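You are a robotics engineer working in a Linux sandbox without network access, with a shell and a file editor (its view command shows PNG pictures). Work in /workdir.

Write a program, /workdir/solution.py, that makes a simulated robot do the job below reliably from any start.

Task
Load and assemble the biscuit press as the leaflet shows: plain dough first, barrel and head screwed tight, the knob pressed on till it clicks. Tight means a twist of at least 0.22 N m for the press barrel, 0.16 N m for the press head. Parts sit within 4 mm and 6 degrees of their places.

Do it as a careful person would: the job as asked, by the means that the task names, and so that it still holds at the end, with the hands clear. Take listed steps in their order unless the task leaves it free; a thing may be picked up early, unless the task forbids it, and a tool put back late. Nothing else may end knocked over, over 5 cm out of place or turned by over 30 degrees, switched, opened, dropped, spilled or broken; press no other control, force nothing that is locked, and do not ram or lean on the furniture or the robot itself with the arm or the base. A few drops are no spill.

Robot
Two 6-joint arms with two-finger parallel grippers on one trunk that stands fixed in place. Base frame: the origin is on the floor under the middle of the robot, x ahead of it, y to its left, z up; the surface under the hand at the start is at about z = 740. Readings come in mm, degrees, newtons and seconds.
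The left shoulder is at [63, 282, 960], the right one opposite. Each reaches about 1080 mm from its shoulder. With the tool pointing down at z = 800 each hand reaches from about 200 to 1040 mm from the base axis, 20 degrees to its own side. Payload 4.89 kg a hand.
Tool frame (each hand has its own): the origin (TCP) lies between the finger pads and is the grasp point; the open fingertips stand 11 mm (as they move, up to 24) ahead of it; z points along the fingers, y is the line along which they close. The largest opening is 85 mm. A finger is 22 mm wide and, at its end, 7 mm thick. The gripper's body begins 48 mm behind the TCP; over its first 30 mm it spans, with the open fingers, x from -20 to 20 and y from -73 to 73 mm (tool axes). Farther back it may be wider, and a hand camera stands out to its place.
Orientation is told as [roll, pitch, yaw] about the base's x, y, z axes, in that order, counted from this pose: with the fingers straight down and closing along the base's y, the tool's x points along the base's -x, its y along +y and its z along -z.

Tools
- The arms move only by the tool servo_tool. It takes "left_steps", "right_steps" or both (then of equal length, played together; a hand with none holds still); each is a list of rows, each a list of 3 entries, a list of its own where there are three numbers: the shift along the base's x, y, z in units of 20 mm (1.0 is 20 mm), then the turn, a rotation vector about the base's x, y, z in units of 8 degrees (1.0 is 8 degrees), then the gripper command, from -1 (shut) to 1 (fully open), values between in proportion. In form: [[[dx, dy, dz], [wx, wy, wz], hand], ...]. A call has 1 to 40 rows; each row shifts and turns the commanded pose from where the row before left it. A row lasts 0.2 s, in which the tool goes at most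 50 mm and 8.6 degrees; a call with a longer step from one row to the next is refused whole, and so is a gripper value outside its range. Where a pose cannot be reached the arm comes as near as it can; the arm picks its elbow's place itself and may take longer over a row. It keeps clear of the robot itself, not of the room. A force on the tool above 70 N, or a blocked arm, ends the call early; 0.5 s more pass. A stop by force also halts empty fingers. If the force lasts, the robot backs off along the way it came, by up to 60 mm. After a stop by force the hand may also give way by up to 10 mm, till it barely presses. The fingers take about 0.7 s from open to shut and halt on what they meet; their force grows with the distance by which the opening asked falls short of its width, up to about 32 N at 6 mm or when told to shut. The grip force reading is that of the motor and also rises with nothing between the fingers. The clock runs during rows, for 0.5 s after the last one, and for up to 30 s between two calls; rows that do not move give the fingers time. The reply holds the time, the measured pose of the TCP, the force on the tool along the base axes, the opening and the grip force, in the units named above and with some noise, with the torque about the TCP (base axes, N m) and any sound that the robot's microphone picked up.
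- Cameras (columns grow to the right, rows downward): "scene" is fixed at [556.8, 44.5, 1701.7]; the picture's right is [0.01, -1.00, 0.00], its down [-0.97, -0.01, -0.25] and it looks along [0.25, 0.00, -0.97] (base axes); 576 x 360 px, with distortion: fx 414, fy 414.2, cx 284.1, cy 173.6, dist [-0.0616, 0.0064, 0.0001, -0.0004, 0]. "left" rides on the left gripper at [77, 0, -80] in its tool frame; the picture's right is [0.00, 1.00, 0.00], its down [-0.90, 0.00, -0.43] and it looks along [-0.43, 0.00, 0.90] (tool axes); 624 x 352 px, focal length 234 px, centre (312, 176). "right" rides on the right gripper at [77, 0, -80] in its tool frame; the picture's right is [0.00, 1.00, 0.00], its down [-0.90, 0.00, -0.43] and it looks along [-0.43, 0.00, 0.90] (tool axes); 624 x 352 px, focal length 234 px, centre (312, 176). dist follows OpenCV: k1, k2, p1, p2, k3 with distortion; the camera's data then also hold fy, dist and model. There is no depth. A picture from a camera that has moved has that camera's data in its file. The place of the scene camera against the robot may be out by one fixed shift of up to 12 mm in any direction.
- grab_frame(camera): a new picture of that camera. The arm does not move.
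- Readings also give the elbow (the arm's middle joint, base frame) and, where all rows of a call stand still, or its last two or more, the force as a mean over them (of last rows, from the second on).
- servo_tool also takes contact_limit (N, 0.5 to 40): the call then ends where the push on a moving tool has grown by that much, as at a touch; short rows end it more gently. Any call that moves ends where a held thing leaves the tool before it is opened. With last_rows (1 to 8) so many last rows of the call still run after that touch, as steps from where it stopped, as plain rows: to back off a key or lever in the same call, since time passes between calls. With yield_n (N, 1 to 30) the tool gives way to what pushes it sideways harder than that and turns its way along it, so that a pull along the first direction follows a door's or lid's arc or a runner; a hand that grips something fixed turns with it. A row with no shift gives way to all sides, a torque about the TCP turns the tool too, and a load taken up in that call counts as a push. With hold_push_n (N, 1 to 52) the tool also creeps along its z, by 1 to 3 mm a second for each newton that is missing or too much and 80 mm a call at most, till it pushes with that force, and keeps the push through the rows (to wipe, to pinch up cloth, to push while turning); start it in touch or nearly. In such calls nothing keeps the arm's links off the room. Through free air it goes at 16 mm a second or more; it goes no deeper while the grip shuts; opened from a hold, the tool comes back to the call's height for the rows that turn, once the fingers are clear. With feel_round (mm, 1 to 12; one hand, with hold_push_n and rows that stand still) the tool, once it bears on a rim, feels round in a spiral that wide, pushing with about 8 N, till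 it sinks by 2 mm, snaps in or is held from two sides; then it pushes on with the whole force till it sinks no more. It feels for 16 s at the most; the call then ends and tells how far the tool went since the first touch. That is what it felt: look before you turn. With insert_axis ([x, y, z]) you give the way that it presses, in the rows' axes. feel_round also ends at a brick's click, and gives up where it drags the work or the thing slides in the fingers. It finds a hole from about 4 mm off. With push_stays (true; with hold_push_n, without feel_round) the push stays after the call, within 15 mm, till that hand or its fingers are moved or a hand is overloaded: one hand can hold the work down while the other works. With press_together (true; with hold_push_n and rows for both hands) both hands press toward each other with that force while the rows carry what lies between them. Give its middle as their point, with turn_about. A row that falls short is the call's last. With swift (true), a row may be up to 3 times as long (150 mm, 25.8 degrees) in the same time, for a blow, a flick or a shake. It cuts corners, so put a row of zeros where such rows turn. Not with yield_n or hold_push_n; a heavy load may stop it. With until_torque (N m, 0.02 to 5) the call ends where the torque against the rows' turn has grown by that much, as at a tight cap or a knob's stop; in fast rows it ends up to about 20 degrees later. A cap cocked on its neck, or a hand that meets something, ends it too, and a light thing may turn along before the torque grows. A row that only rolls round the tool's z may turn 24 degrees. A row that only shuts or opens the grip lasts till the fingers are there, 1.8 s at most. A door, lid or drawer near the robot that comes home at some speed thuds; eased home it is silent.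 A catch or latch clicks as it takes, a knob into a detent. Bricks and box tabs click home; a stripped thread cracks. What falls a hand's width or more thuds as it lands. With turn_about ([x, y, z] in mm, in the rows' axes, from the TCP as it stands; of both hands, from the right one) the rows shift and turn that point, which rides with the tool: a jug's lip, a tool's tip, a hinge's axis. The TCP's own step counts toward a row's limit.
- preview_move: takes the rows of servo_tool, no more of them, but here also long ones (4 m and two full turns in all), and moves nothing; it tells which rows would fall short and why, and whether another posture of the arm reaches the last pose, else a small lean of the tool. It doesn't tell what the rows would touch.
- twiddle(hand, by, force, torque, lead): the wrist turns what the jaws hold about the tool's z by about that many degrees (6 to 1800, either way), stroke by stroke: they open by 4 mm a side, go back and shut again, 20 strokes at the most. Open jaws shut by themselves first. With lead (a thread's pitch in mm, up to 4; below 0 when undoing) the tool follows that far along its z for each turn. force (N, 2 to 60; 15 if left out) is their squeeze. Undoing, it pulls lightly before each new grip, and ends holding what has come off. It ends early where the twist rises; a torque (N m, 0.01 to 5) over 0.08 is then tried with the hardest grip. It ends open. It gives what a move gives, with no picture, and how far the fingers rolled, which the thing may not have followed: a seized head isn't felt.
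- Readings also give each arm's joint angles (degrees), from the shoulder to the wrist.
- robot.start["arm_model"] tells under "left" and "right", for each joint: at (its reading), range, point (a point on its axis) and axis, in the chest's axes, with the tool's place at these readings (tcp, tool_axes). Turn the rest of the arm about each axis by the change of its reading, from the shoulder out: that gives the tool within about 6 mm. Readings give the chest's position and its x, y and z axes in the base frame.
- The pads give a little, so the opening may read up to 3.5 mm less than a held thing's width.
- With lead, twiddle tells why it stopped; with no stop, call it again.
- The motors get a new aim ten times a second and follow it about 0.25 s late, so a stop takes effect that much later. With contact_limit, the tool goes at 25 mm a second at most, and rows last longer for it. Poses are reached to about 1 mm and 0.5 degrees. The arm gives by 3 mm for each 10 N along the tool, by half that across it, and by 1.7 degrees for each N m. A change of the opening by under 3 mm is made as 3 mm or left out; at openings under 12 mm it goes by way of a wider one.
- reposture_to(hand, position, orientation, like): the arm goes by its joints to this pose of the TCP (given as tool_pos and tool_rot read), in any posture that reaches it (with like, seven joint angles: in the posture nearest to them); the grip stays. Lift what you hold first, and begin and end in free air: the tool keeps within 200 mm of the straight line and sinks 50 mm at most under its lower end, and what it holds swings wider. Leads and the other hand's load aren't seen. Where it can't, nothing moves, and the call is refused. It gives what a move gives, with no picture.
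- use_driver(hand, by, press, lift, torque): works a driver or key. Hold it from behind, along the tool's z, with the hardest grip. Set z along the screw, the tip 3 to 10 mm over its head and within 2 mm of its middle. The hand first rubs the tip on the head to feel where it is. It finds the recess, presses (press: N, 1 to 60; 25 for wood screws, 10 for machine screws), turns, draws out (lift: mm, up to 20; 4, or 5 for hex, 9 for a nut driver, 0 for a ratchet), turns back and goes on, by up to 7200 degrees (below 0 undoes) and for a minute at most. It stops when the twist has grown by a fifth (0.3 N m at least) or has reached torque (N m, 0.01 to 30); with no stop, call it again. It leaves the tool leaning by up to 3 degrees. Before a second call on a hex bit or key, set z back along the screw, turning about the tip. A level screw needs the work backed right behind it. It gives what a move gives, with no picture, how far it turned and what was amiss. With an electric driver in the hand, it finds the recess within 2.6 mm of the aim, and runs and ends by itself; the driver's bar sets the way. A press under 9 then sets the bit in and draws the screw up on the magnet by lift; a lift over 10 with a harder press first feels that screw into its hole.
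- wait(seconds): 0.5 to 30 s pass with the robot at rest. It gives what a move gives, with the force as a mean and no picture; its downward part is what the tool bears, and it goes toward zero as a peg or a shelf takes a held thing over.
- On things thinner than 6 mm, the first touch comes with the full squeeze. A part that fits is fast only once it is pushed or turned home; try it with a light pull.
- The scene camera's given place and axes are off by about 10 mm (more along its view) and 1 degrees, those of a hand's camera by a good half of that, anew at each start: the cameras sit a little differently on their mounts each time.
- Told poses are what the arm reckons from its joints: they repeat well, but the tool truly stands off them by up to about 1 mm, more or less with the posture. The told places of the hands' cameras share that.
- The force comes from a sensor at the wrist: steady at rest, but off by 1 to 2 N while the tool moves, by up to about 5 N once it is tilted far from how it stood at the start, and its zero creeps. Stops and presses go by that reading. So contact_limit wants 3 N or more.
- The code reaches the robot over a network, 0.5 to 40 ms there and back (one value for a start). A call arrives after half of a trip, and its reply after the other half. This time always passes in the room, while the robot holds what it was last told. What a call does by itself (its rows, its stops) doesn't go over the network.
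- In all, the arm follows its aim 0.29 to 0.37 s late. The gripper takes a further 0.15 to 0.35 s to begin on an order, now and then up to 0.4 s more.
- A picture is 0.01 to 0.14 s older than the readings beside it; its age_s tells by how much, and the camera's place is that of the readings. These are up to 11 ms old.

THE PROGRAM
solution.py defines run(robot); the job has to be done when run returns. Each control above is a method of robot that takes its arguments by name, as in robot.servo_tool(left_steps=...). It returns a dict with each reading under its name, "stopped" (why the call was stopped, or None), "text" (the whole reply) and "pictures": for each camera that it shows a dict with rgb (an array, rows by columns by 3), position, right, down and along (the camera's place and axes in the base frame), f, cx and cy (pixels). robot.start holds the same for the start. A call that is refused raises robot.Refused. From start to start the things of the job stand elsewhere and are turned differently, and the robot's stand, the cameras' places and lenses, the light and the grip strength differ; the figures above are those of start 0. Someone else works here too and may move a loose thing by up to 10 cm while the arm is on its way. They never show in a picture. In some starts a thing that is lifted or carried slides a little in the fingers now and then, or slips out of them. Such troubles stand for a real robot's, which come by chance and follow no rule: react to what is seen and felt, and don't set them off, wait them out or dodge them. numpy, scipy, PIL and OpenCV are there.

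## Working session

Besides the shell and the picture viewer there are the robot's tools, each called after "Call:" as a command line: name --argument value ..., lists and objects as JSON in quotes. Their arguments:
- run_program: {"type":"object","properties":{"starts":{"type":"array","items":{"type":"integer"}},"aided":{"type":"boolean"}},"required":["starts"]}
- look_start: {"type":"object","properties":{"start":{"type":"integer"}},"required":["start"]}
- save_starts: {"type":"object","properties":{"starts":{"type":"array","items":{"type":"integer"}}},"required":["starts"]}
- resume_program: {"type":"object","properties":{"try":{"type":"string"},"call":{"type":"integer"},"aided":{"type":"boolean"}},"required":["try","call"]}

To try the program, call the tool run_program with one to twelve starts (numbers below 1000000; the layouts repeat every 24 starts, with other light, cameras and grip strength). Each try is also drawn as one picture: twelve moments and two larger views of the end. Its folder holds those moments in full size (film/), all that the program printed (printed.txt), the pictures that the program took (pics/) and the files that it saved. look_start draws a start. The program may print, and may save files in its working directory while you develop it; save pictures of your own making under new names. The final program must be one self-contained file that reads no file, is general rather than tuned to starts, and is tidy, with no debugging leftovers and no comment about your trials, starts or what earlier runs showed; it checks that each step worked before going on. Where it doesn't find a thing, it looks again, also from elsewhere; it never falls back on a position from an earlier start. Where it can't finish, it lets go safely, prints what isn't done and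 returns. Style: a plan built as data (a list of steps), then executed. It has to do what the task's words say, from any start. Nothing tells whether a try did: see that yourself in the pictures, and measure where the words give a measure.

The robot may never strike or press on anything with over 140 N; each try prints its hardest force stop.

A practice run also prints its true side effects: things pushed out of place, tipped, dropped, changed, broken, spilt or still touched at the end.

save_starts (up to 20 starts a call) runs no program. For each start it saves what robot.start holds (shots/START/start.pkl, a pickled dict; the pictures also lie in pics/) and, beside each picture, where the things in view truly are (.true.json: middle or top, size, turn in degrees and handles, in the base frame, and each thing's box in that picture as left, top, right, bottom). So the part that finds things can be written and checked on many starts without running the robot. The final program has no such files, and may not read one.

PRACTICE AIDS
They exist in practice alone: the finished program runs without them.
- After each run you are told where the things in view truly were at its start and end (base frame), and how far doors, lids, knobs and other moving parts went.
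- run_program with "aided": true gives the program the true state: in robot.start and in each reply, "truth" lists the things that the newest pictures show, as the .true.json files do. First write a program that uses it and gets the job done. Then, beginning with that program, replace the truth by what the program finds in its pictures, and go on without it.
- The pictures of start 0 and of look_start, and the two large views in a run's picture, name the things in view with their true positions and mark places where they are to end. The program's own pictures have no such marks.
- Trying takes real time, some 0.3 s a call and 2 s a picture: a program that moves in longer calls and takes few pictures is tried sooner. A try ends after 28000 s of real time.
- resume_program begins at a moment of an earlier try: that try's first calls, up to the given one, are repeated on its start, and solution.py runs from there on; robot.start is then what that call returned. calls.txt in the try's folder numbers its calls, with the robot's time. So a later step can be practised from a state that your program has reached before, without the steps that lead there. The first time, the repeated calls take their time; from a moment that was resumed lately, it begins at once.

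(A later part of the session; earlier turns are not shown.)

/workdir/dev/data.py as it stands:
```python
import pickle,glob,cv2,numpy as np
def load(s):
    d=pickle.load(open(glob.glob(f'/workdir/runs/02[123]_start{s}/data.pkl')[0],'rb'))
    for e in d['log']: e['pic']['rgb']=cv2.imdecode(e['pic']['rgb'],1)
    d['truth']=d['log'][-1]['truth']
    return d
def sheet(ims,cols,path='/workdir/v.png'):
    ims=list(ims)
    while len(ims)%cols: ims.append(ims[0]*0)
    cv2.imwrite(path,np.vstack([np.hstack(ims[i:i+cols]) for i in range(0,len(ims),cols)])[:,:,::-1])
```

```bash
cd /workdir; cat dev/p4_finding.py; cat dev/dry.py dev/lib.py dev/x_debug.py
```

```text
# ------------------------------------------------------------------------------------- finding

# The shades of each colour: mean, then spread, of log brightness, redness and yellowness.
COLOURS = {
    "marble": [(-0.15, 0.0, 0.0, 0.35, 0.015, 0.015)],
    "green": [(-0.75, -0.15, 0.10, 0.45, 0.025, 0.02)],
    "copper": [(-1.3, 0.32, 0.17, 0.45, 0.10, 0.04), (-0.7, 0.23, 0.16, 0.3, 0.045, 0.022),
               (-0.2, 0.15, 0.14, 0.3, 0.05, 0.025)],
    "yellow": [(0.0, 0.025, 0.10, 0.25, 0.015, 0.02), (-0.55, 0.04, 0.14, 0.35, 0.02, 0.025)],
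    "brown": [(-1.4, 0.18, 0.07, 0.45, 0.06, 0.025), (-2.3, 0.10, 0.04, 0.3, 0.05, 0.025)],
    "white": [(0.1, -0.01, 0.0, 0.2, 0.012, 0.012), (-0.6, -0.01, 0.015, 0.35, 0.02, 0.02)],
    "steel": [(-0.1, -0.01, 0.0, 0.35, 0.015, 0.015), (-0.8, -0.05, 0.04, 0.5, 0.05, 0.03),
              (-1.8, -0.15, 0.11, 0.45, 0.06, 0.04)],
    "black": [(-1.65, 0.0, 0.0, 0.5, 0.025, 0.025)],
    "tan": [(-0.5, 0.10, 0.125, 0.33, 0.022, 0.02)],
}
SEARCH_ORDER = ["foot", "holder", "head", "plain", "cocoa", "knob", "barrel", "disc", "rod", "piston"]
IN_HOLDER = {"disc": (30.0, 40.0), "rod": (40.0, 6.0)}  # distance from its middle, height of the underside
TWO_ENDED = ("disc", "barrel", "plain", "cocoa")  # both ends look alike
TOP_GUESS = heading(-55) + 3 * UP  # until more is known, the end that points this way is taken for the top
GOOD_MATCH = 0.3
WORK_AREA = (195.0, 460.0)  # half its depth and width, around the board's middle
LEAFLET_FOOT, WALL = 168.0, 570.0  # ahead of and to the left of the board's middle


def find_board(pictures):
    """The board, roughly, from its green; None unless the pictures show all of it."""
    cell, origin = 4.0, np.array([200.0, -1000.0])
    seen = np.zeros((500, 300), np.uint8)
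    ground = np.stack([*np.meshgrid(np.arange(300), np.arange(500)), np.zeros(seen.shape)], -1) * cell
    for picture in pictures:
        red, green, blue = np.moveaxis(cv2.GaussianBlur(picture.rgb.astype(np.float32), (0, 0), 1.0), -1, 0)
        mask = ((green > 1.25 * red + 4) & (green > 1.08 * blue + 2)).astype(np.uint8)
        seen |= picture.sample(mask, picture.project(ground + at_height(origin, BOARD_TOP)))
    count, labels, stats, _ = cv2.connectedComponentsWithStats(cv2.morphologyEx(seen, cv2.MORPH_OPEN, np.ones((3, 3))))
    if count < 2:
        return None
    patch = np.argwhere(labels == 1 + stats[1:, cv2.CC_STAT_AREA].argmax())[:, ::-1] * cell + origin
    centre, size, angle = cv2.minAreaRect(patch.astype(np.float32))
    if norm(np.sort(size) - 2 * SHAPES["board"].stretch) > 60:
        return None
    return Thing("board", at_height(centre, TABLE_TOP), turn(((angle + 45) % 90 - 45) * UP))


def peaks(score, count, apart):
    score, found = score.copy(), []
    for _ in range(count):
        found.append(np.unravel_index(score.argmax(), score.shape))
        cv2.circle(score, (int(found[-1][1]), int(found[-1][0])), int(apart), -1e9, -1)
    return found


class Scene:
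    """What is known of the things on the table, and how to find them in pictures."""

    def __init__(self, board):
        self.board = board
        self.things = {}
        self.tops = dict.fromkeys(TWO_ENDED, TOP_GUESS)
        self.white = {}  # each camera's colour of the table top

    def floor(self, points, margin=-0.5):
        local = (points - self.board.pos) @ self.board.rot
        return np.where((np.abs(local[..., :2]) < self.board.shape.stretch + margin).all(-1), BOARD_TOP, TABLE_TOP)

    def gap(self, points, ignore, most):
        """Distance to the nearest thing, to the leaflet that leans behind the board or to the wall."""
        x, y, z = np.moveaxis((points - self.board.pos) @ self.board.rot, -1, 0)
        gap = np.minimum(np.minimum(0.8 * (LEAFLET_FOOT - x) + 0.6 * z, WALL - y), most)
        for thing in self.others(*ignore):
            (x0, y0, z0), reach = (thing.middle - self.board.pos) @ self.board.rot, thing.shape.extent + most
            near = (z < z0 + reach) & (np.abs(y - y0) < reach) & (np.abs(x - x0) < reach)
            gap[near] = np.minimum(gap[near], thing.distance(points[near]))
        return gap

    def others(self, *names):
        return [thing for name, thing in self.things.items() if name not in names]

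    def calibrate(self, pictures, hands):
        """Corrects the cameras' places by the board's edges and takes their white from the table top."""
        adjust([self.board], pictures, [], standing_at(TABLE_TOP), (14, 10, 7, 5, 3, 2), hands)
        strip = self.board.placed(np.array([[x, y * side, 0.0] for x in range(-140, 141, 10)
                                            for y in range(315, 376, 10) for side in (-1, 1)]))
        for hand in hands:
            views = [(picture, picture.project(strip)) for picture in pictures if picture.hand is hand]
            shades = [picture.sample(picture.rgb, pixels)[picture.sample(picture.open, pixels) > 0] for picture, pixels in views]
            self.white[hand.side] = np.median(np.vstack(shades), 0).astype(np.float32)

    def odds(self, picture, colour):
        """For each pixel, the log odds that it shows this colour and not the bare board or table."""
        if not picture.odds:
            rgb = cv2.GaussianBlur(picture.rgb.astype(np.float32), (0, 0), 0.8) / self.white[picture.hand.side]
            total = rgb.sum(-1) + 0.15
            looks = np.dstack([np.log(total / 3.15), -np.diff(rgb) / total[..., None]])
            chance = {name: sum((1 + (((looks - shade[:3]) / shade[3:]) ** 2).sum(-1) / 6) ** -4.5 / shade[3:].prod()
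                                for shade in np.float32(shades)) / len(shades) for name, shades in COLOURS.items()}
            bare = (chance["green"] * picture.silhouette(self.board, 3)
                    + chance["marble"] * ~picture.silhouette(self.board, -3)
                    + 0.1 * (sum(chance.values()) - chance["steel"]) + 5)
            chance["steel"] += chance["white"] + 0.3 * chance["black"] + 0.4 * bare  # it mirrors what is around it
            picture.odds = {name: np.log(np.minimum(value / bare, 10) + 0.1) * picture.open for name, value in chance.items()}
        return picture.odds[colour]

    def tinted(self, picture, points, hues):
        """Whether the points have a hue in this range, from red at 0 to yellow at 90, however dark they are."""
        rgb = picture.sample(picture.rgb, picture.project(points)).mean(0) / self.white[picture.hand.side]
        tint = -np.diff(rgb) / rgb.sum()
        return norm(tint) > 0.04 and hues[0] < azimuth(tint) < hues[1]

    def unexplained(self, picture, name):
        """The odds for a thing's colour, but nothing where another known thing is seen."""
        odds = self.odds(picture, SHAPES[name].colour).copy()
        for other in self.others(name, *["holder"] * (name in IN_HOLDER)):
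            odds[picture.silhouette(other, 1)] = 0
        return odds

    def seat_in_holder(self, thing):
        """The height at which the holder would carry the thing, if it is over the holder."""
        holder = self.things.get("holder")
        if thing.name in IN_HOLDER and holder and thing.tilt < 20 and holder.distance(at_height(thing.pos, holder.middle[2])) < 0:
            return holder.pos[2] + IN_HOLDER[thing.name][1]
        return None

    def resting(self, thing):
        """The rule for a thing that rests on what is below it."""
        seat = self.seat_in_holder(thing)
        if seat is not None:
            rows, sides = standing_at(seat)(thing)
            weight = np.array([1, 0.03, 0.03] if thing.name == "rod" else [1, 1, 1])
            return rows * weight[:, None], sides * weight
        points = thing.placed(thing.shape.rings).reshape(-1, 3)
        floor = self.floor(points)
        rest = min(thing.shape.rest_tilts, key=lambda tilt: abs(tilt - thing.tilt))
        settled = floor.min() == floor.max() or abs(rest - thing.tilt) < 7
        if settled and rest in (0, 180):
            level = swing(thing.axis, UP * np.sign(thing.axis[2]))[:2]
            return np.eye(6)[2:5] * 30, 30 * np.r_[floor.max() + thing.shape.height / 2 - thing.middle[2], level]
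        lowest = (points[:, 2] - floor).argmin()
        rows = [np.r_[UP, np.radians(np.cross(points[lowest] - thing.middle, UP))], np.r_[0, 0, 0, unit(np.cross(UP, thing.axis))]]
        weight = np.array([5.0, 2.0 * settled])
        return rows * weight[:, None], weight * [floor[lowest] - points[lowest, 2], rest - thing.tilt]

    def odds_on(self, thing, pictures):
        """The odds of the thing's colour at the points of it that are in view; zero where another covers it."""
        views = [(picture, picture.project(thing.placed(thing.shape.skin))) for picture in pictures]
        return np.concatenate([[]] + [picture.sample(self.unexplained(picture, thing.name), pixels)[picture.sample(picture.open, pixels) > 0]
                                      for picture, pixels in views])

    def gone(self, thing, pictures):
        """Whether the pictures clearly show something else where the thing should be."""
        odds = self.odds_on(thing, [picture for picture in pictures if norm(picture.eye - thing.middle) < 300])
        return np.count_nonzero(odds) > 70 and np.count_nonzero(odds > 0) < 0.12 * np.count_nonzero(odds)

    def match(self, thing, pictures):
        """How well the pictures bear out a pose, by edges and by colour: about 1 at best."""
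        found = [edges for picture in pictures for edges in [picture.edges(thing, [self.board, *self.others()], 2)] if edges]
        outline = sum(edges.support for edges in found) / (sum(edges.length.sum() for edges in found) + 20)
        odds = self.odds_on(thing, pictures)
        shown = np.count_nonzero(odds)
        return outline * (1 + 0.35 * odds.sum() / (shown + 20)) * min(1, 3 * shown / (len(odds) + 1))

    def fit(self, thing, pictures, reaches=(5, 3, 2, 1.5)):
        adjust([thing], pictures, [self.board, *self.others()], self.resting, reaches)
        if thing.axis @ self.tops.get(thing.name, STILL) < 0:
            thing.flip()
        return self.match(thing, pictures)

    def ground(self, cell):
        """A grid over the part of the table where things may be."""
        x, y = np.meshgrid(*[np.arange(-half, half, cell) for half in WORK_AREA])
        return self.board.placed(np.stack([x, y, 0 * x], -1))

    def by_colour(self, name, pictures):
        """Likely poses: resting poses around the spots of the thing's colour, tuned to cover it."""
        shape, random = SHAPES[name], np.random.default_rng(0)
        odds = [self.unexplained(picture, name) for picture in pictures]
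        colour_at = lambda points: sum(p.sample(image, p.project(points)) for p, image in zip(pictures, odds))
        ground = self.ground(3.0)
        ground[..., 2] = self.floor(ground) + min(shape.radius, shape.height / 2)
        score = cv2.GaussianBlur(np.maximum(colour_at(ground), 0), (0, 0), shape.extent / 8)
        tilts = [0] if name == "holder" else [27, *shape.rest_tilts[:-1 if name in TWO_ENDED else None]]
        found = []
        for spot in peaks(score, 3, shape.extent / 2.5):
            for tilt in tilts:
                tries = np.c_[np.tile(ground[spot][:2], (12, 1)), np.arange(12) * 30]
                for spread in (1, 0.6, 0.3, 0.15):
                    tries = np.repeat(tries, 10, 0)
                    tries += spread * random.normal(size=tries.shape) * [shape.extent / 3, shape.extent / 3, 25]
                    rots = turn(tries[:, 2:] * UP) @ turn([0, tilt, 0])
                    points = (shape.skin - UP * shape.height / 2) @ rots.transpose(0, 2, 1) + (tries * [1, 1, 0])[:, None]
                    height = (self.floor(points) - points[..., 2]).max(1)
                    merit = colour_at(points + height[:, None, None] * UP).mean(1)
                    best = np.argsort(-merit)[:12]
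                    tries = tries[best]
                middle, rot = at_height(tries[0], height[best[0]]), rots[best[0]]
                found.append((merit[best[0]], Thing(name, middle - rot[:, 2] * shape.height / 2, rot)))
        found.sort(key=lambda pair: -pair[0])
        return [thing for _, thing in found[:5]]

    def by_rims(self, name, pictures, cell=1.5):
        """Likely upright poses, from round edges of the right size at the right heights."""
        profile, ground, found = SHAPES[name].profile, self.ground(cell), []
        rims = profile[(profile[:, 1] > np.roll(profile[:, 1], 1)) & (profile[:, 0] > np.roll(profile[:, 0], -1))]
        offsets = np.mgrid[-33:34, -33:34][::-1].astype(np.float32) * cell
        distance = np.hypot(*offsets) + 1e-3
        for floor in (BOARD_TOP, TABLE_TOP):
            score = 0
            for radius, height in rims:
                tensor = 0
                for picture in pictures:
                    pixels = picture.project(ground + (floor - TABLE_TOP + height) * UP)
                    flat = picture.sample(picture.tones, pixels)
                    dx, dy = cv2.Sobel(flat, -1, 1, 0), cv2.Sobel(flat, -1, 0, 1)
                    weight = picture.sample(picture.open, pixels) / ((dx ** 2 + dy ** 2).sum(-1) + 40.0 ** 2)
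                    tensor = tensor + np.stack([(dx ** 2 - dy ** 2).sum(-1), (2 * dx * dy).sum(-1)]) * weight
                ring = np.exp(-((distance - radius) / cell) ** 2)
                kernels = np.stack([offsets[0] ** 2 - offsets[1] ** 2, 2 * offsets[0] * offsets[1]]) * ring / distance ** 2
                score = score + sum(cv2.filter2D(part, -1, kernel) for part, kernel in zip(tensor, kernels)) / ring.sum()
            found += [Thing(name, at_height(ground[spot], floor)) for spot in peaks(score, 3, 15)]
        return found

    def in_holder(self, name, pictures):
        if name not in IN_HOLDER or "holder" not in self.things:
            return []
        along, height = IN_HOLDER[name]
        return [Thing(name, self.things["holder"].placed(np.array([side * along, 0, height]))) for side in (-1, 1)]

    def search(self, name, pictures):
        """Looks for a thing that is not among the known ones, and adds it if it is found."""
        solid, random = self.others(*["holder"] * (name in IN_HOLDER)), np.random.default_rng(0)
        best, best_match = None, 0.0

        def consider(thing):
            nonlocal best, best_match
            match = self.fit(thing, pictures)
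            if (match > best_match and (np.abs((thing.middle - self.board.pos) @ self.board.rot)[:2] < WORK_AREA).all()
                    and all(other.distance(thing.placed(thing.shape.skin)).min() > -3 for other in solid)):
                best, best_match = thing, match

        for source in (self.in_holder, self.by_colour, self.by_rims):
            for thing in source(name, pictures):
                consider(thing)
            for _ in range(10):  # a fit can catch on a wrong edge nearby
                if 0.12 < best_match < 0.8:
                    thing = best.copy()
                    thing.nudge(random.normal(size=3) * [3.5, 3.5, 0], random.normal() * 7 * UP)
                    consider(thing)
            if best_match > GOOD_MATCH + 0.2:
                break
        if best_match > GOOD_MATCH:
            self.things[name] = best
"""dry.py [-v] N ...: kinematic dry run of the planner. N<24 true layout; N>=24 layout N%24 with things shuffled."""
from lib import *
import pickle, traceback, os
from multiprocessing import Pool
cv2.setNumThreads(1)
G=globals()
if not os.path.exists('layouts.pkl'):
    L={}
    for s in range(96,120):
        d=load(s); st=d['start']
        for p in st['pictures'].values(): p['rgb']=np.zeros((4,4,3),np.uint8)
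        L[s%24]=(st,d['truth'])
    pickle.dump(L,open('layouts.pkl','wb'))
LAY=pickle.load(open('layouts.pkl','rb'))
def drop(t,sc):
    pts=t.placed(t.shape.rings).reshape(-1,3); t.nudge(np.array([0,0,(sc.floor(pts)-pts[:,2]).max()]))
def world(n):
    st,T=LAY[n%24]; W=true_things(T); rng=np.random.default_rng(n); board=W.pop('board'); board.pos[2]=740; sc=Scene(board)
    W['holder'].pos[2]=752; W['holder'].rot=turn(T['beech holder']['yaw']*UP)
    for k,nm in NAMES.items():
        o=T[nm]
        if k!='board' and o['tilt']>3 and k!='barrel':
            t=Thing(k,STILL.copy(),turn((rng.uniform(0,360) if k=='knob' else -90)*UP)@turn([0,o['tilt'],0])); t.nudge(o['centre']-t.middle); drop(t,sc); W[k]=t
    if W['barrel'].tilt>45 and rng.random()<0.5: W['barrel'].flip()
    if n>=24:
        for k in rng.permutation(['foot','barrel','plain','cocoa','piston','head','knob','foot'])[:3]:
            for _ in range(50):
                t=W[k].copy(); t.nudge(heading(rng.uniform(0,360))*rng.uniform(30,100),rng.uniform(0,360)*UP)
                if k not in('foot','head') and n>=120 and rng.random()<0.4:
                    t.nudge(STILL,swing(t.axis,turn(rng.uniform(0,360)*UP)@turn([0,rng.choice(t.shape.rest_tilts),0])@UP))
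                drop(t,sc); pts=t.placed(t.shape.hull)
                if (sc.floor(pts)==752).all() and all(o.distance(np.r_[pts,t.placed(t.shape.skin)]).min()>5 for kk,o in W.items() if kk!=k): W[k]=t; break
    return st,board,W
class Fake:
    Refused=KeyboardInterrupt
    def __init__(s,st): s.start=st; s.calls=0; s.crew=None; s.worst=(99,''); s.slack=99; s.rows=0
    def servo_tool(s,left_steps=None,right_steps=None,**k):
        h=s.crew.hands[left_steps is None]; pos,rot=h.pos.copy(),h.rot.copy(); s.calls+=1; P=[]; R=[]
        for d,w,g in left_steps or right_steps:
            pos=pos+np.array(d)*20; rot=turn(np.array(w)*8)@rot; P.append(pos); R.append(rot); s.rows+=1
            assert norm(np.array(d))<=2.5 and (norm(np.array(w))<=8.6/8 or (norm(np.array(d))==0 and norm(np.cross(w,rot[:,2]))<0.02 and norm(np.array(w))<=3))
        s.slack=min(s.slack,h.kin.slack(np.array(P),np.array(R)).min())
        if s.slack<-8: raise RuntimeError(f'out of reach {h.side} {pos}')
        o=s.crew.other(h); gap=o.distance(hand_points(round(h.opening))@np.array(R).transpose(0,2,1)+np.array(P)[:,None]).min()
        if gap<s.worst[0]: s.worst=(round(gap),s.step)
        w=(g+1)*42.5; sq=0
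        tip=pos+rot[:,2]*(tip_length(40)-3)
        if w<h.opening+0.1:
            for t in [*s.crew.scene.others()]+([h.load] if h.hold else []) if s.crew.scene else []:
                ys=np.arange(-44,44,0.2); pts=(tip-np.array([0,3,6,9])[:,None,None]*rot[:,2]+np.array([0,3])[:,None,None,None]*rot[:,2]+ys[:,None]*rot[:,1]); ins=(t.distance(pts)<0).any((0,1))
                if ins.any() and w<np.ptp(ys[ins])<h.opening+2: 
                    sq=3
                    if not(t.name in PARTS and PARTS[t.name].soft): w=np.ptp(ys[ins])
            if h.hold and w<h.hold.width: w,sq=(w if h.hold.soft else h.hold.width),3
        e=Rotation.from_matrix(rot@FINGERS_DOWN.T).as_euler('xyz',degrees=True); n=h.side+'_'
        return {n+'tool_pos':pos,n+'tool_rot':e,n+'contact_force':STILL,n+'torque':STILL,n+'gripper_width':w,n+'grasp_force':sq,'text':'heard: snap'}
ORIG={k:G[k] for k in('touch_top','screw_on','carry_out','steadying_pose')}; O={k:getattr(Crew,k) for k in('pick','set_down','__init__')}; feel0=Hand.feel; roll0=Hand.roll
def one(n):
    st,board,W=world(n); rb=Fake(st); out=[]; t0=time.time(); ev=[]; S=dict(sunk=0,flipped=False)
    def init(c,r): O['__init__'](c,r); rb.crew=c
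    Crew.__init__=init; Hand.look=lambda h:None; G['adjust']=lambda *a,**k:None
    Crew.find_the_board=lambda c:setattr(c,'scene',Scene(board)); Scene.calibrate=lambda sc,*a:sc.white.update(a=1)
    def search(sc,k,p):
        t=W[k].copy()
        if t.axis@sc.tops.get(k,STILL)<0: t.flip()
        if k=='barrel': S['flipped']=t.axis@W[k].axis<0
        sc.things[k]=t
    Scene.search=search; Scene.gone=lambda *a:False; Scene.match=lambda *a:1; Scene.fit=lambda *a:1; Scene.tinted=lambda *a:True
    Crew.sight_of_load=lambda c,h,p:h.hold.thing; G['sight_press']=lambda *a:None; G['twist']=lambda *a:0.4
    def pick(c,h): ev.append(f'{h.thing.name}:{h.hand.side[0]}{h.lean:.0f}'); O['pick'](c,h)
    def set_down(c,h,*a,**k):
        nm=h.hold.thing.name; O['set_down'](c,h,*a,**k); t=c.scene.things[nm].copy(); drop(t,c.scene)
        if nm=='barrel' and S['flipped']: t.flip()
        W[nm]=t; ev.append(f'>({t.middle[0]:.0f},{t.middle[1]:.0f},{t.tilt:.0f})')
    Crew.pick=pick; Crew.set_down=set_down
    def touch(c,h,nm,*a): ORIG['touch_top'](c,h,nm,*a); return 0
    G['touch_top']=touch
    def feel(h,by,*a,**k):
        c=rb.crew
        if rb.step.startswith('screw') and h.hold and norm((h.load.pos-c.seat('foot'))[:2])<5 and not(h.hold.thing.name=='barrel' and S['flipped']):
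            feel0(h,by+4*UP,*a,**k); S['sunk']=0; return 4
        if h.hold and by[2]<0:
            room=(h.load.placed(h.load.shape.hull)[:,2]-752).min(); by=by*min(1,max(room,0.01)/-by[2])
        return feel0(h,by,*a,**k)
    def roll(h,by,*a,**k):
        r=roll0(h,by,*a,**k)
        if k.get('until_torque'):
            d=min(-by/360*2.5,7.6-S['sunk']); h.pos[2]-=d; S['sunk']+=d
            if S['sunk']>7.55: return False
            h.pos[2]-=0
        return r
    Hand.feel=feel; Hand.roll=roll; G['GIVE']=0
    def carry(c,s): rb.step=s.words; return ORIG['carry_out'](c,s)
    G['carry_out']=carry
    G['print']=lambda x:None if x.startswith('done') or 'tightened' in x else out.append(x)
    try: run(rb)
    except Exception: out.append(traceback.format_exc()[-500:])
    bad=[o for o in out if 'meets no thread' not in o]
    msgs=[o for o in dict.fromkeys(bad) if not o.startswith('NOT')]
    f=W['foot'].pos
    return f"{n} {'FAIL' if any(o.startswith(('NOT','Trace')) or 'Error' in o for o in out) else 'ok'} picks {sum(':' in e for e in ev)} foot {f[0]:.0f},{f[1]:.0f} {time.time()-t0:.0f}s slack {rb.slack:.0f} hands {rb.worst}", msgs, ' '.join(ev)
if __name__=='__main__':
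    v='-v' in sys.argv; q='-q' in sys.argv; ns=[]
    for a in sys.argv[1:]:
        if a[0]!='-': ns+=list(range(*map(int,a.split(':')))) if ':' in a else [int(a)]
    for head,msgs,ev in Pool(2).imap(one,ns):
        if not q or msgs: sys.stdout.write(head+(' | '+' | '.join(msgs) if msgs else '')+('\n    '+ev if v else '')+'\n'); sys.stdout.flush()
import glob,time,sys,types
for f in sorted(glob.glob('/workdir/dev/p[0-9]_*.py')): exec(compile(open(f).read(),f,'exec'))
from data import load,sheet
NAMES={'foot':'biscuit press foot','disc':'star disc','plain':'plain dough log','cocoa':'cocoa dough log','piston':'press piston','rod':'press rod','barrel':'press barrel','head':'press head','knob':'press knob','holder':'beech holder','board':'green prep board'}
def setup(s):
    d=load(s); robot=types.SimpleNamespace(start=d['start'])
    hands={k:Hand(robot,k) for k in('left','right')}
    return d,hands
def pic_of(e,hands):
    h=hands[e['side']]; h.opening=e['opening']; h.pos=e['pos']; p=Picture(e['pic'],h); p.tag=e['tag']; return p
def true_things(T):
    out={}
    for k,n in NAMES.items():
        o=T.get(n)
        if not o: continue
        c=np.array(o['centre']); R=np.eye(3)
        if k=='holder': R=turn(o['yaw']*UP)
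        if k=='board': R=turn((o['yaw']+90)*UP)
        if o['tilt']>3:
            if k!='barrel': continue
            R=turn(o['yaw']*UP)@turn([90,0,0]); t=Thing(k,c-R[:,2]*50,R)
        else: t=Thing(k,at_height(c,o['foot_top_z'][0]),R)
        out[k]=t
    return out
def draw(p,things,others=(),sc=2,im=None):
    im=cv2.resize(p.rgb,None,fx=sc,fy=sc,interpolation=cv2.INTER_CUBIC)
    for t in things:
        e=p.edges(t,others,1.5)
        if e is None: continue
        for uv,o,s in zip((p.project(e.points)+0.5)*sc-0.5,e.offset,e.strength):
            cv2.circle(im,tuple(int(round(x*8)) for x in uv),6,(0,255,255) if abs(o)<0.6 and s>0.5 else (255,0,255),-1,cv2.LINE_AA,3)
    return im
def crop(p,im,t,half=60,sc=2):
    u,v=(p.project(t.middle)*sc).astype(int); h=half*sc
    return np.pad(im,((h*9,h*9),(h*9,h*9),(0,0)))[v+8*h:v+10*h,u+8*h:u+10*h]


# ================================================================== DEBUG HARNESS (not in the final file)
import pickle, time, traceback
NAMES={'foot':'biscuit press foot','disc':'star disc','plain':'plain dough log','cocoa':'cocoa dough log','piston':'press piston','rod':'press rod','barrel':'press barrel','head':'press head','knob':'press knob','holder':'beech holder'}
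D=dict(T={},t=0,n=0,pics=[],crew=None,last={})
LOG=open('log.txt','w')
def log(*a):
    LOG.write(f"[{D['n']} t{D['t']:.0f}] "+' '.join(str(np.round(x,2).tolist()) if isinstance(x,(np.ndarray,float)) else str(x) for x in a)+'\n'); LOG.flush()
class Spy:
    def __init__(s,r): s.r=r; s.start=r.start; s.Refused=r.Refused; s.see(r.start)
    def see(s,rep):
        t=rep.get('truth') or []
        if isinstance(t,dict): t=t.get('things',t)
        D['last']={o['name']:o for o in t}
        for o in t:
            old=D['T'].get(o['name']); c=D['crew']
            held=[NAMES[h.hold.thing.name] for h in c.hands if h.hold] if c else []
            if old and o['name'] not in held and norm(np.subtract(old['centre'],o['centre']))>4 and 'door' not in o['name']: log('  truth moved',o['name'],old['centre'],o['centre'],o.get('tilt'))
            D['T'][o['name']]=o
    def servo_tool(s,**k):
        rep=s.r.servo_tool(**k); D['n']+=1; D['t']=rep['time_s']; side='left' if 'left_steps' in k else 'right'
        ex=[l for l in rep['text'].splitlines() if l.startswith('heard')]
        rows=k[side+'_steps']; opts={a:b for a,b in k.items() if 'steps' not in a}
        if rep.get('stopped') or ex or opts or D.get('verbose'): log('   ',side[0],len(rows),np.sum([r[0] for r in rows],0)*20,opts,rep[side+'_tool_pos'],'F',rep[side+'_contact_force'],'T',rep[side+'_torque'][2],'w',rep[side+'_gripper_width'],rep[side+'_grasp_force'],(rep.get('stopped') or '')[8:75],ex)
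        return rep
    def grab_frame(s,**k):
        rep=s.r.grab_frame(**k); D['n']+=1; s.see(rep); return rep
def err(t):
    o=D['T'].get(NAMES[t.name])
    return '?' if not o else f"err {np.round(t.middle-o['centre'],1).tolist()} tilt {t.tilt:.1f}/{o['tilt']}"
def wrap(owner,name,after=None,before=None):
    f=owner[name] if isinstance(owner,dict) else getattr(owner,name)
    def g(*a,**k):
        b=before(*a,**k) if before else None
        r=f(*a,**k)
        if after: after(r,b,*a,**k)
        return r
    if isinstance(owner,dict): owner[name]=g
    else: setattr(owner,name,g)
def keep(p,b,hand):
    c=D['crew']; p.k=len(D['pics'])
    D['pics'].append(dict(n=D['n'],side=hand.side,rgb=cv2.imencode('.png',np.ascontiguousarray(p.rgb))[1],f=p.focal,cx=p.centre[0]+.5,cy=p.centre[1]+.5,axes=p.told_axes,pos=hand.pos,opening=hand.opening,lens_axes=hand.lens_axes,fix=hand.lens_fix,truth=dict(D['T']),
      things={k:(t.pos.copy(),t.rot.copy()) for k,t in c.scene.things.items()} if c.scene else {},board=(c.scene.board.pos,c.scene.board.rot) if c.scene else None,white=dict(c.scene.white) if c.scene else None,hold=hand.hold and (hand.hold.thing.name,hand.hold.thing.pos.copy(),hand.hold.thing.rot.copy())))
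wrap(Hand,'look',keep)
wrap(Crew,'__init__',lambda r,b,c,robot:D.update(crew=c))
def searched(r,b,sc,name,pics):
    t=sc.things.get(name); o=D['T'].get(NAMES[name])
    if len(pics)>4 and t and o and norm((t.middle-o['centre'])[:2])<2.5 and abs(t.tilt-o['tilt'])<5: return
    log('search',name,[p.k for p in pics][:1],len(pics),'MISSING' if t is None else f'{np.round(t.middle).tolist()} {err(t)} m={sc.match(t,pics):.2f}',f'{time.process_time()-b:.1f}s')
wrap(Scene,'search',searched,lambda *a:time.process_time())
wrap(Crew,'pick',lambda r,b,c,h:log('picked w',h.hand.opening,'in hand',h.thing.pos,h.thing.axis),lambda c,h:log('pick',h.thing.name,h.hand.side,h.pos,'yaw',round(yaw_and_tilt(h.rot)[0]),'slant',round(norm(yaw_and_tilt(h.rot)[1])),'lean',h.lean,'open',h.opening,'cost',h.cost))
def sol(r,b,c,hand,p):
    h=hand.hold.thing; o=D['last'].get(NAMES[h.name]); w=h.carried(p.tool_pos,p.tool_rot)
    log('  load',h.name,'pic',p.k,'seen-exp',r.middle-h.middle,swing(h.axis,r.axis),'true-exp',None if not o else (o['centre']-w.middle)@p.tool_rot,o and o['tilt'],'col',[(int((o>0).sum()),int((o!=0).sum())) for o in [c.scene.odds_on(r.carried(p.tool_pos,p.tool_rot),[p])]])
wrap(Crew,'sight_of_load',sol)
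wrap(Crew,'set_down',lambda r,b,c,h,*a:log('set down',b,c.scene.things[b].pos,c.scene.things[b].tilt),lambda c,h,*a:h.hold.thing.name)
G=globals()
wrap(G,'sight_press',lambda r,b,c,p:log('  press pic',p.k,p.hand.side[0],c.scene.things['foot'].pos[:2],'shift',(c.scene.things['foot'].pos-b)[:2],err(c.scene.things['foot'])),lambda c,p:c.scene.things['foot'].pos.copy())
wrap(G,'touch_top',lambda r,b,c,h,n,*a:log('touch',n,float(r)))
wrap(G,'steadying_pose',lambda r,b,*a:log('steady',r[0].side,r[1],round(azimuth(r[2][:,2])),round(angle_between(r[2][:,2],-UP)),r[0].kin.solve(r[1],r[2])[0].round()))
wrap(G,'twist',lambda *a:D.update(verbose=False),lambda *a:D.update(verbose=True))
wrap(G,'carry_out',lambda r,b,c,s:(log('== end',s.words,r,f'cpu {time.process_time()-b:.0f}s',*[h.lens_fix for h in c.hands if s.part=='foot']),D.update(verbose=False)),lambda c,s:(D.update(verbose=s.part=='knob' and False),time.process_time())[1])
wrap(G,'free_hands',None,lambda c:log('!! TROUBLE',traceback.format_exc().strip().splitlines()[-1]))
wrap(Scene,'gone',lambda r,b,sc,t,ps:r and log('gone?',t.name,[p.k for p in ps]))
def tint(r,b,sc,p,pts,c):
    rgb=p.sample(p.rgb,p.project(pts)).mean(0)/sc.white[p.hand.side]; t=-np.diff(rgb)/rgb.sum(); log('tint pic',p.k,c,r,rgb,float(norm(t)),round(azimuth(t)))
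wrap(Scene,'tinted',tint)
wrap(Crew,'survey',None,lambda c:log('survey'))
_run=run
def run(robot):
    try: _run(Spy(robot))
    except Exception: log(traceback.format_exc()); print(traceback.format_exc()[-600:])
    finally: pickle.dump(D['pics'],open('pics.pkl','wb'))
```

```bash
cd /workdir; grep -v "contact_limit\|hold_push\| {} " runs/030_start4/log.txt | cut -c1-220 | head -120
```

```text
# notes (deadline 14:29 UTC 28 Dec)
Leaflet: 1 foot,2 disc,3 barrel(screw),4 plain,5 cocoa,6 piston(boss up),7 head(screw),8 rod,9 knob.
dev/base.py = exploration lib (cat it + run() into solution.py); dev/mont.py montage -> v.png. shots/0..23 saved starts.
board top z=752, table 740. fingertip offset tip(w) in base.py verified. foot loose (2.5N), may be moved freely (no side effect).
foot: 92 dia,27 high, collar dia 64 z+16..27, seat z+16. disc on pedestal (z792-794), grip edges w=45, release w/ tips on rim -> drops in.
barrel 49x100 symmetric; thread starts with bottom at 778, seats at 770, pitch 2.5 (~3.05 turns). running torque .03; foot slips at T=0.0113*(push+3).
pads slip at ~26N axial (grip reading 44). twiddle slow (11 s/120deg). hold_push leaves commanded pose deeper.
layout oddities: knob on side/upside down off board (4,9,12,20,22), piston tilted on edge(16,19), cocoa lying/tilted(16,20); barrel lying in 10 of 24.
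rim-pressing tighten FAILS. Two-hand works (run 012): L holds barrel from top yaw -80, lifts 50; R = rv([75,0,0])@down(-90), grips collar (contact 13 ahead of TCP at collar top-2); torque up to .9 no strip; 2deg=.25Nm.
rows that ONLY roll may be 24deg. 
[0 t0] survey
[42 t58] search knob [0] 10 [763.0, -271.0, 756.0] err [-0.1, -2.4, -1.6] tilt 57.7/90 m=0.59 1.4s
[51 t84] search foot [10] 2 [858.0, 39.0, 766.0] err [-0.2, -0.7, 0.5] tilt 0.0/0 m=0.83 0.5s
[51 t84] pick foot left [857.84, 39.31, 788.43] yaw 0 slant 0 lean 0.0 open 80.4 cost 1.42
[61 t96]   truth moved press barrel [751.0, 58.0, 776.0] [772.0, 48.0, 777.0] 90
[61 t96]   load foot pic 13 seen-exp [-0.35, -0.14, 0.61] [-0.01, -0.31, 0.0] true-exp [-0.16, 0.54, 0.51] 0 col [(85, 105)]
[62 t98] picked w 64.0 in hand [-0.22, -0.0, 36.29] [-0.0, 0.0, -1.0]
[66 t101]   load foot pic 14 seen-exp [-0.42, -0.13, 0.77] [0.0, -0.25, -0.0] true-exp [0.48, 0.2, -0.39] 0 col [(89, 106)]
[74 t111] set down foot [853.28, -14.5, 752.21] 0.01
[78 t116]   truth moved biscuit press foot [853.0, -14.0, 805.0] [853.0, -14.0, 765.0] 0
[83 t124] search foot [15] 2 [853.0, -14.0, 766.0] err [0.3, -0.3, 0.5] tilt 0.0/0 m=0.80 0.9s
[126 t175] == end stand the foot within reach True cpu 16s [-5.1, -2.5, -13.23, 0.11, -0.52, -0.06] [-0.78, -4.58, 9.85, 0.12, -0.01, 0.07]
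[137 t197] search disc [28] 2 [838.0, 239.0, 793.0] err [1.2, -0.6, 0.0] tilt 0.0/0 m=1.04 0.3s
[137 t197] pick disc left [838.21, 239.37, 811.24] yaw 30 slant 0 lean 0.0 open 65.2 cost 1.66
[150 t212]   load disc pic 31 seen-exp [-0.24, -0.0, 0.12] [0.02, -0.14, -0.0] true-exp [0.57, 0.6, 0.01] 0 col [(85, 113)]
[151 t215] picked w 48.0 in hand [-0.28, 0.0, 19.09] [-0.0, -0.0, -1.0]
[156 t221]   load disc pic 32 seen-exp [-0.36, 0.03, 0.29] [0.02, -0.27, -0.0] true-exp [-0.61, 0.2, 0.21] 0 col [(38, 38)]
[156 t221]   press pic 32 l [853.03, -14.15] shift [-0.23, -0.04] err [0.0, -0.2, 0.5] tilt 0.0/0
[174 t246] touch disc 0.34
[174 t246] == end lay the disc in the foot True cpu 1s
[179 t254]   truth moved star disc [854.0, -13.0, 810.0] [853.0, -14.0, 769.0] 0
[182 t260] search barrel [33] 2 [772.0, 47.0, 776.0] err [-0.1, -0.9, -0.5] tilt 90.1/90 m=0.89 0.8s
[182 t260] pick barrel left [753.3, 10.39, 781.56] yaw -117 slant 45 lean 45.0 open 64.8 cost 49.68
[192 t275]   load barrel pic 36 seen-exp [0.9, 0.17, -0.69] [-0.09, -4.39, 0.09] true-exp [-0.05, -0.15, 0.75] 90 col [(104, 108)]
[193 t277] picked w 48.0 in hand [60.65, 0.0, 68.61] [-0.7, -0.0, -0.71]
[197 t282]   load barrel pic 37 seen-exp [-1.43, -0.05, 2.51] [-0.07, -1.42, 0.07] true-exp [-0.54, 0.32, 0.86] 178 col [(71, 95)]
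[205 t292] set down barrel [711.06, 227.32, 753.57] 0.11
[209 t295]   truth moved press barrel [711.0, 225.0, 842.0] [710.0, 226.0, 802.0] 180
[212 t300] search barrel [38] 2 [711.0, 226.0, 802.0] err [0.6, -0.4, 0.0] tilt 0.0/180 m=0.81 0.5s
[212 t300] pick barrel left [710.62, 225.61, 845.31] yaw 0 slant 0 lean 0.0 open 64.8 cost 1.32
[223 t314]   load barrel pic 41 seen-exp [-1.07, -0.11, 0.96] [-0.16, 0.53, -0.0] true-exp [0.3, 0.52, -0.01] 180 col [(90, 104)]
[224 t316] picked w 48.8 in hand [-0.07, -0.0, 93.5] [0.0, 0.0, -1.0]
[228 t318]   load barrel pic 42 seen-exp [-1.2, -0.09, 1.06] [-0.08, 0.52, -0.0] true-exp [0.36, 0.21, 0.09] 180 col [(82, 93)]
[236 t329] set down barrel [709.48, 226.86, 752.0] 0.23
[240 t335]   truth moved press barrel [710.0, 227.0, 842.0] [709.0, 228.0, 802.0] 180
[243 t340] search barrel [43] 2 [710.0, 227.0, 802.0] err [0.8, -0.7, -0.0] tilt 0.0/180 m=0.82 0.5s
[243 t340] pick barrel left [709.77, 227.28, 845.3] yaw 0 slant 0 lean 0.0 open 64.8 cost 1.31
[255 t354]   load barrel pic 46 seen-exp [-0.63, -0.26, 0.81] [-0.13, 0.4, 0.0] true-exp [-0.52, 0.3, -0.01] 180 col [(87, 102)]
[256 t356] picked w 48.4 in hand [0.08, -0.0, 93.91] [-0.0, 0.0, -1.0]
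[260 t359]   load barrel pic 47 seen-exp [-0.62, -0.21, 0.97] [-0.12, 0.6, 0.0] true-exp [-0.06, 0.35, -0.52] 179 col [(81, 92)]
[268 t369] set down barrel [710.79, 226.66, 751.79] 0.14
[272 t375]   truth moved press barrel [711.0, 227.0, 843.0] [710.0, 227.0, 802.0] 180
[275 t380] search barrel [48] 2 [711.0, 227.0, 802.0] err [0.6, -0.0, 0.0] tilt 0.0/180 m=0.83 0.5s
[275 t380] pick barrel left [710.61, 227.0, 845.31] yaw 0 slant 0 lean 0.0 open 64.8 cost 1.31
[291 t398]   load barrel pic 51 seen-exp [-0.44, -0.19, 1.23] [-0.13, 0.56, 0.0] true-exp [0.62, 0.08, -0.01] 180 col [(86, 102)]
[292 t400] picked w 48.4 in hand [0.09, 0.0, 93.31] [-0.0, -0.0, -1.0]
[296 t403]   load barrel pic 52 seen-exp [-0.67, -0.17, 1.43] [-0.02, 0.53, 0.0] true-exp [0.1, 0.79, 0.19] 180 col [(80, 91)]
[304 t413] set down barrel [710.67, 225.64, 752.09] 0.14
[308 t419]   truth moved press barrel [711.0, 227.0, 842.0] [710.0, 226.0, 802.0] 180
[312 t425] search barrel [53] 2 [710.0, 226.0, 802.0] err [0.5, -0.4, -0.0] tilt 0.0/180 m=0.86 0.5s
[312 t425] pick barrel left [710.49, 225.58, 845.3] yaw 0 slant 0 lean 0.0 open 64.8 cost 1.3
[322 t438]   load barrel pic 56 seen-exp [-0.95, -0.26, 0.9] [-0.08, 0.38, 0.0] true-exp [-0.11, 0.44, -0.01] 180 col [(87, 104)]
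[323 t440] picked w 48.4 in hand [0.05, 0.0, 92.81] [-0.0, -0.0, -1.0]
[327 t443]   load barrel pic 57 seen-exp [-1.05, -0.22, 0.98] [-0.08, 0.42, 0.0] true-exp [-0.81, 0.06, 0.29] 179 col [(80, 91)]
[335 t453] set down barrel [711.3, 225.94, 751.99] 0.41
[339 t459]   truth moved press barrel [711.0, 227.0, 842.0] [711.0, 226.0, 802.0] 180
[342 t464] search barrel [58] 2 [711.0, 226.0, 802.0] err [0.4, -0.5, -0.0] tilt 0.0/180 m=0.84 0.5s
[342 t464] pick barrel left [711.43, 225.55, 845.3] yaw 0 slant 0 lean 0.0 open 64.8 cost 1.32
[353 t478]   load barrel pic 61 seen-exp [-0.74, -0.11, 0.91] [-0.17, 0.59, -0.0] true-exp [0.19, 0.81, -0.01] 180 col [(87, 102)]
[354 t480] picked w 48.4 in hand [-0.61, 0.0, 93.51] [0.0, -0.0, -1.0]
[358 t482]   load barrel pic 62 seen-exp [-0.85, -0.11, 0.91] [-0.07, 0.54, -0.0] true-exp [0.39, 0.89, 0.19] 180 col [(79, 92)]
[366 t493] set down barrel [710.49, 225.44, 751.89] 0.1
[366 t493] !! TROUBLE <run_path>.Trouble: the barrel does not stay upright
[370 t498] survey
[376 t503]   truth moved press barrel [710.0, 228.0, 842.0] [710.0, 226.0, 802.0] 180
[412 t552] search knob [63] 10 [762.0, -272.0, 756.0] err [-0.6, -3.1, -1.6] tilt 57.8/90 m=0.64 1.7s
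[412 t552] search barrel [63] 10 [711.0, 226.0, 802.0] err [0.9, -0.2, -0.0] tilt 0.0/180 m=0.96 1.1s
[421 t579] search barrel [73] 2 [711.0, 226.0, 802.0] err [0.7, -0.1, -0.0] tilt 0.0/180 m=0.82 0.6s
[421 t579] pick barrel left [710.66, 225.94, 845.3] yaw 0 slant 0 lean 0.0 open 64.8 cost 1.32
[439 t598]   load barrel pic 76 seen-exp [-0.4, -0.16, 0.62] [0.03, 0.57, -0.0] true-exp [0.62, 0.38, -0.01] 180 col [(88, 102)]
[440 t600] picked w 48.4 in hand [0.3, -0.0, 93.41] [-0.01, 0.0, -1.0]
[444 t603]   load barrel pic 77 seen-exp [-0.62, -0.16, 0.86] [0.05, 0.57, -0.0] true-exp [0.59, -0.05, -0.31] 180 col [(82, 93)]
[452 t614] set down barrel [710.19, 226.7, 751.79] 0.1
[456 t619]   truth moved press barrel [710.0, 226.0, 842.0] [710.0, 227.0, 802.0] 180
[459 t625] search barrel [78] 2 [710.0, 227.0, 802.0] err [0.2, -0.5, 0.0] tilt 0.0/180 m=0.82 0.6s
[459 t625] pick barrel left [710.23, 226.54, 845.31] yaw 0 slant 0 lean 0.0 open 64.8 cost 1.31
[477 t644]   load barrel pic 81 seen-exp [-0.92, -0.15, 0.66] [0.0, 0.58, -0.0] true-exp [0.17, 0.68, -0.01] 180 col [(88, 102)]
[478 t646] picked w 48.4 in hand [0.19, -0.0, 93.31] [-0.0, 0.0, -1.0]
[482 t649]   load barrel pic 82 seen-exp [-1.05, -0.16, 0.88] [-0.02, 0.6, 0.0] true-exp [-0.63, 0.79, -0.01] 180 col [(81, 93)]
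[490 t660] set down barrel [711.9, 226.71, 751.9] 0.36
[494 t665]   truth moved press barrel [711.0, 227.0, 842.0] [711.0, 227.0, 802.0] 180
[497 t670] search barrel [83] 2 [712.0, 226.0, 802.0] err [0.8, -0.8, -0.0] tilt 0.0/180 m=0.88 0.5s
[497 t670] pick barrel left [711.75, 226.25, 845.3] yaw 0 slant 0 lean 0.0 open 64.8 cost 1.32
[508 t684]   load barrel pic 86 seen-exp [-0.48, -0.26, 1.06] [-0.1, 0.42, 0.0] true-exp [0.51, 0.55, -0.01] 180 col [(88, 102)]
[509 t686] picked w 48.0 in hand [0.63, -0.0, 93.81] [-0.01, 0.0, -1.0]
[513 t689]   load barrel pic 87 seen-exp [-0.48, -0.2, 1.14] [-0.07, 0.57, 0.0] true-exp [0.08, 0.28, 0.29] 180 col [(85, 94)]
[521 t699] set down barrel [710.69, 226.96, 751.79] 0.14
[525 t705]   truth moved press barrel [710.0, 227.0, 842.0] [710.0, 227.0, 802.0] 180
[528 t710] search barrel [88] 2 [711.0, 227.0, 802.0] err [0.6, -0.2, -0.0] tilt 0.0/180 m=0.85 0.5s
[528 t710] pick barrel left [710.61, 226.77, 845.3] yaw 0 slant 0 lean 0.0 open 64.8 cost 1.31
[544 t728]   load barrel pic 91 seen-exp [-0.83, -0.15, 0.91] [-0.1, 0.49, 0.0] true-exp [0.02, 0.55, -0.01] 180 col [(88, 103)]
[545 t730] picked w 48.0 in hand [0.04, -0.0, 93.81] [-0.0, 0.0, -1.0]
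[549 t733]   load barrel pic 92 seen-exp [-0.96, -0.14, 1.01] [-0.05, 0.48, 0.0] true-exp [-0.18, 0.03, 0.29] 180 col [(81, 92)]
[557 t743] set down barrel [711.06, 225.77, 751.99] 0.2
[561 t749]   truth moved press barrel [711.0, 227.0, 842.0] [711.0, 226.0, 802.0] 180
[564 t754] search barrel [93] 2 [711.0, 226.0, 802.0] err [0.5, -0.1, -0.0] tilt 0.0/180 m=0.81 0.6s
[564 t754] pick barrel left [711.46, 225.95, 845.3] yaw 0 slant 0 lean 0.0 open 64.8 cost 1.34
[582 t773]   load barrel pic 96 seen-exp [-0.93, -0.2, 1.09] [-0.05, 0.48, 0.0] true-exp [0.12, -0.0, -0.01] 180 col [(86, 103)]
[583 t775] picked w 48.0 in hand [0.51, -0.0, 93.91] [-0.0, 0.0, -1.0]
[587 t778]   load barrel pic 97 seen-exp [-1.19, -0.18, 1.29] [0.05, 0.4, -0.0] true-exp [-0.05, 0.11, 0.19] 180 col [(82, 92)]
[595 t789] set down barrel [710.65, 227.4, 751.79] 0.01
[599 t794]   truth moved press barrel [710.0, 227.0, 842.0] [711.0, 228.0, 802.0] 180
[603 t800] search barrel [98] 2 [711.0, 227.0, 802.0] err [0.2, -0.8, -0.0] tilt 0.0/180 m=0.83 0.6s
[603 t800] pick barrel left [711.21, 227.25, 845.3] yaw 0 slant 0 lean 0.0 open 64.8 cost 1.31
[613 t813]   load barrel pic 101 seen-exp [-0.7, -0.25, 1.1] [-0.17, 0.47, -0.0] true-exp [-0.24, 0.69, -0.01] 180 col [(88, 103)]
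[614 t815] picked w 48.4 in hand [0.07, -0.0, 92.71] [0.0, 0.0, -1.0]
[616 t818] !! TROUBLE <run_path>.Trouble: the barrel is not between the fingers
[620 t822] survey
[662 t877] search knob [102] 10 [763.0, -272.0, 756.0] err [-0.1, -2.6, -1.6] tilt 57.7/90 m=0.63 1.5s
[662 t877] search barrel [102] 10 [712.0, 228.0, 802.0] err [0.1, -0.5, -0.0] tilt 0.0/180 m=0.96 1.0s
[671 t902] search barrel [112] 2 [712.0, 227.0, 802.0] err [0.1, -0.5, -0.0] tilt 0.0/180 m=0.84 0.5s
[671 t902] pick barrel left [712.06, 227.48, 845.3] yaw 0 slant 0 lean 0.0 open 64.8 cost 1.31
[681 t915]   load barrel pic 115 seen-exp [-0.85, -0.15, 1.12] [0.01, 0.57, 0.0] true-exp [-0.39, 0.19, -0.01] 180 col [(92, 102)]
[682 t917] picked w 48.0 in hand [-0.07, 0.0, 93.31] [0.0, -0.0, -1.0]
[686 t920]   load barrel pic 116 seen-exp [-0.97, -0.15, 1.37] [-0.01, 0.62, -0.0] true-exp [-0.11, 0.65, 0.08] 180 col [(82, 93)]
[694 t930] set down barrel [710.41, 225.54, 752.19] 0.1
[698 t936]   truth moved press barrel [711.0, 227.0, 842.0] [710.0, 226.0, 802.0] 180
[702 t942] search barrel [117] 2 [711.0, 225.0, 802.0] err [0.6, -0.6, -0.0] tilt 0.0/180 m=0.87 0.5s
[702 t942] pick barrel left [710.65, 225.41, 845.3] yaw 0 slant 0 lean 0.0 open 64.8 cost 1.32
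[720 t961]   load barrel pic 120 seen-exp [-0.85, -0.07, 0.88] [-0.27, 0.44, 0.0] true-exp [0.35, 0.48, -0.02] 180 col [(89, 102)]
```

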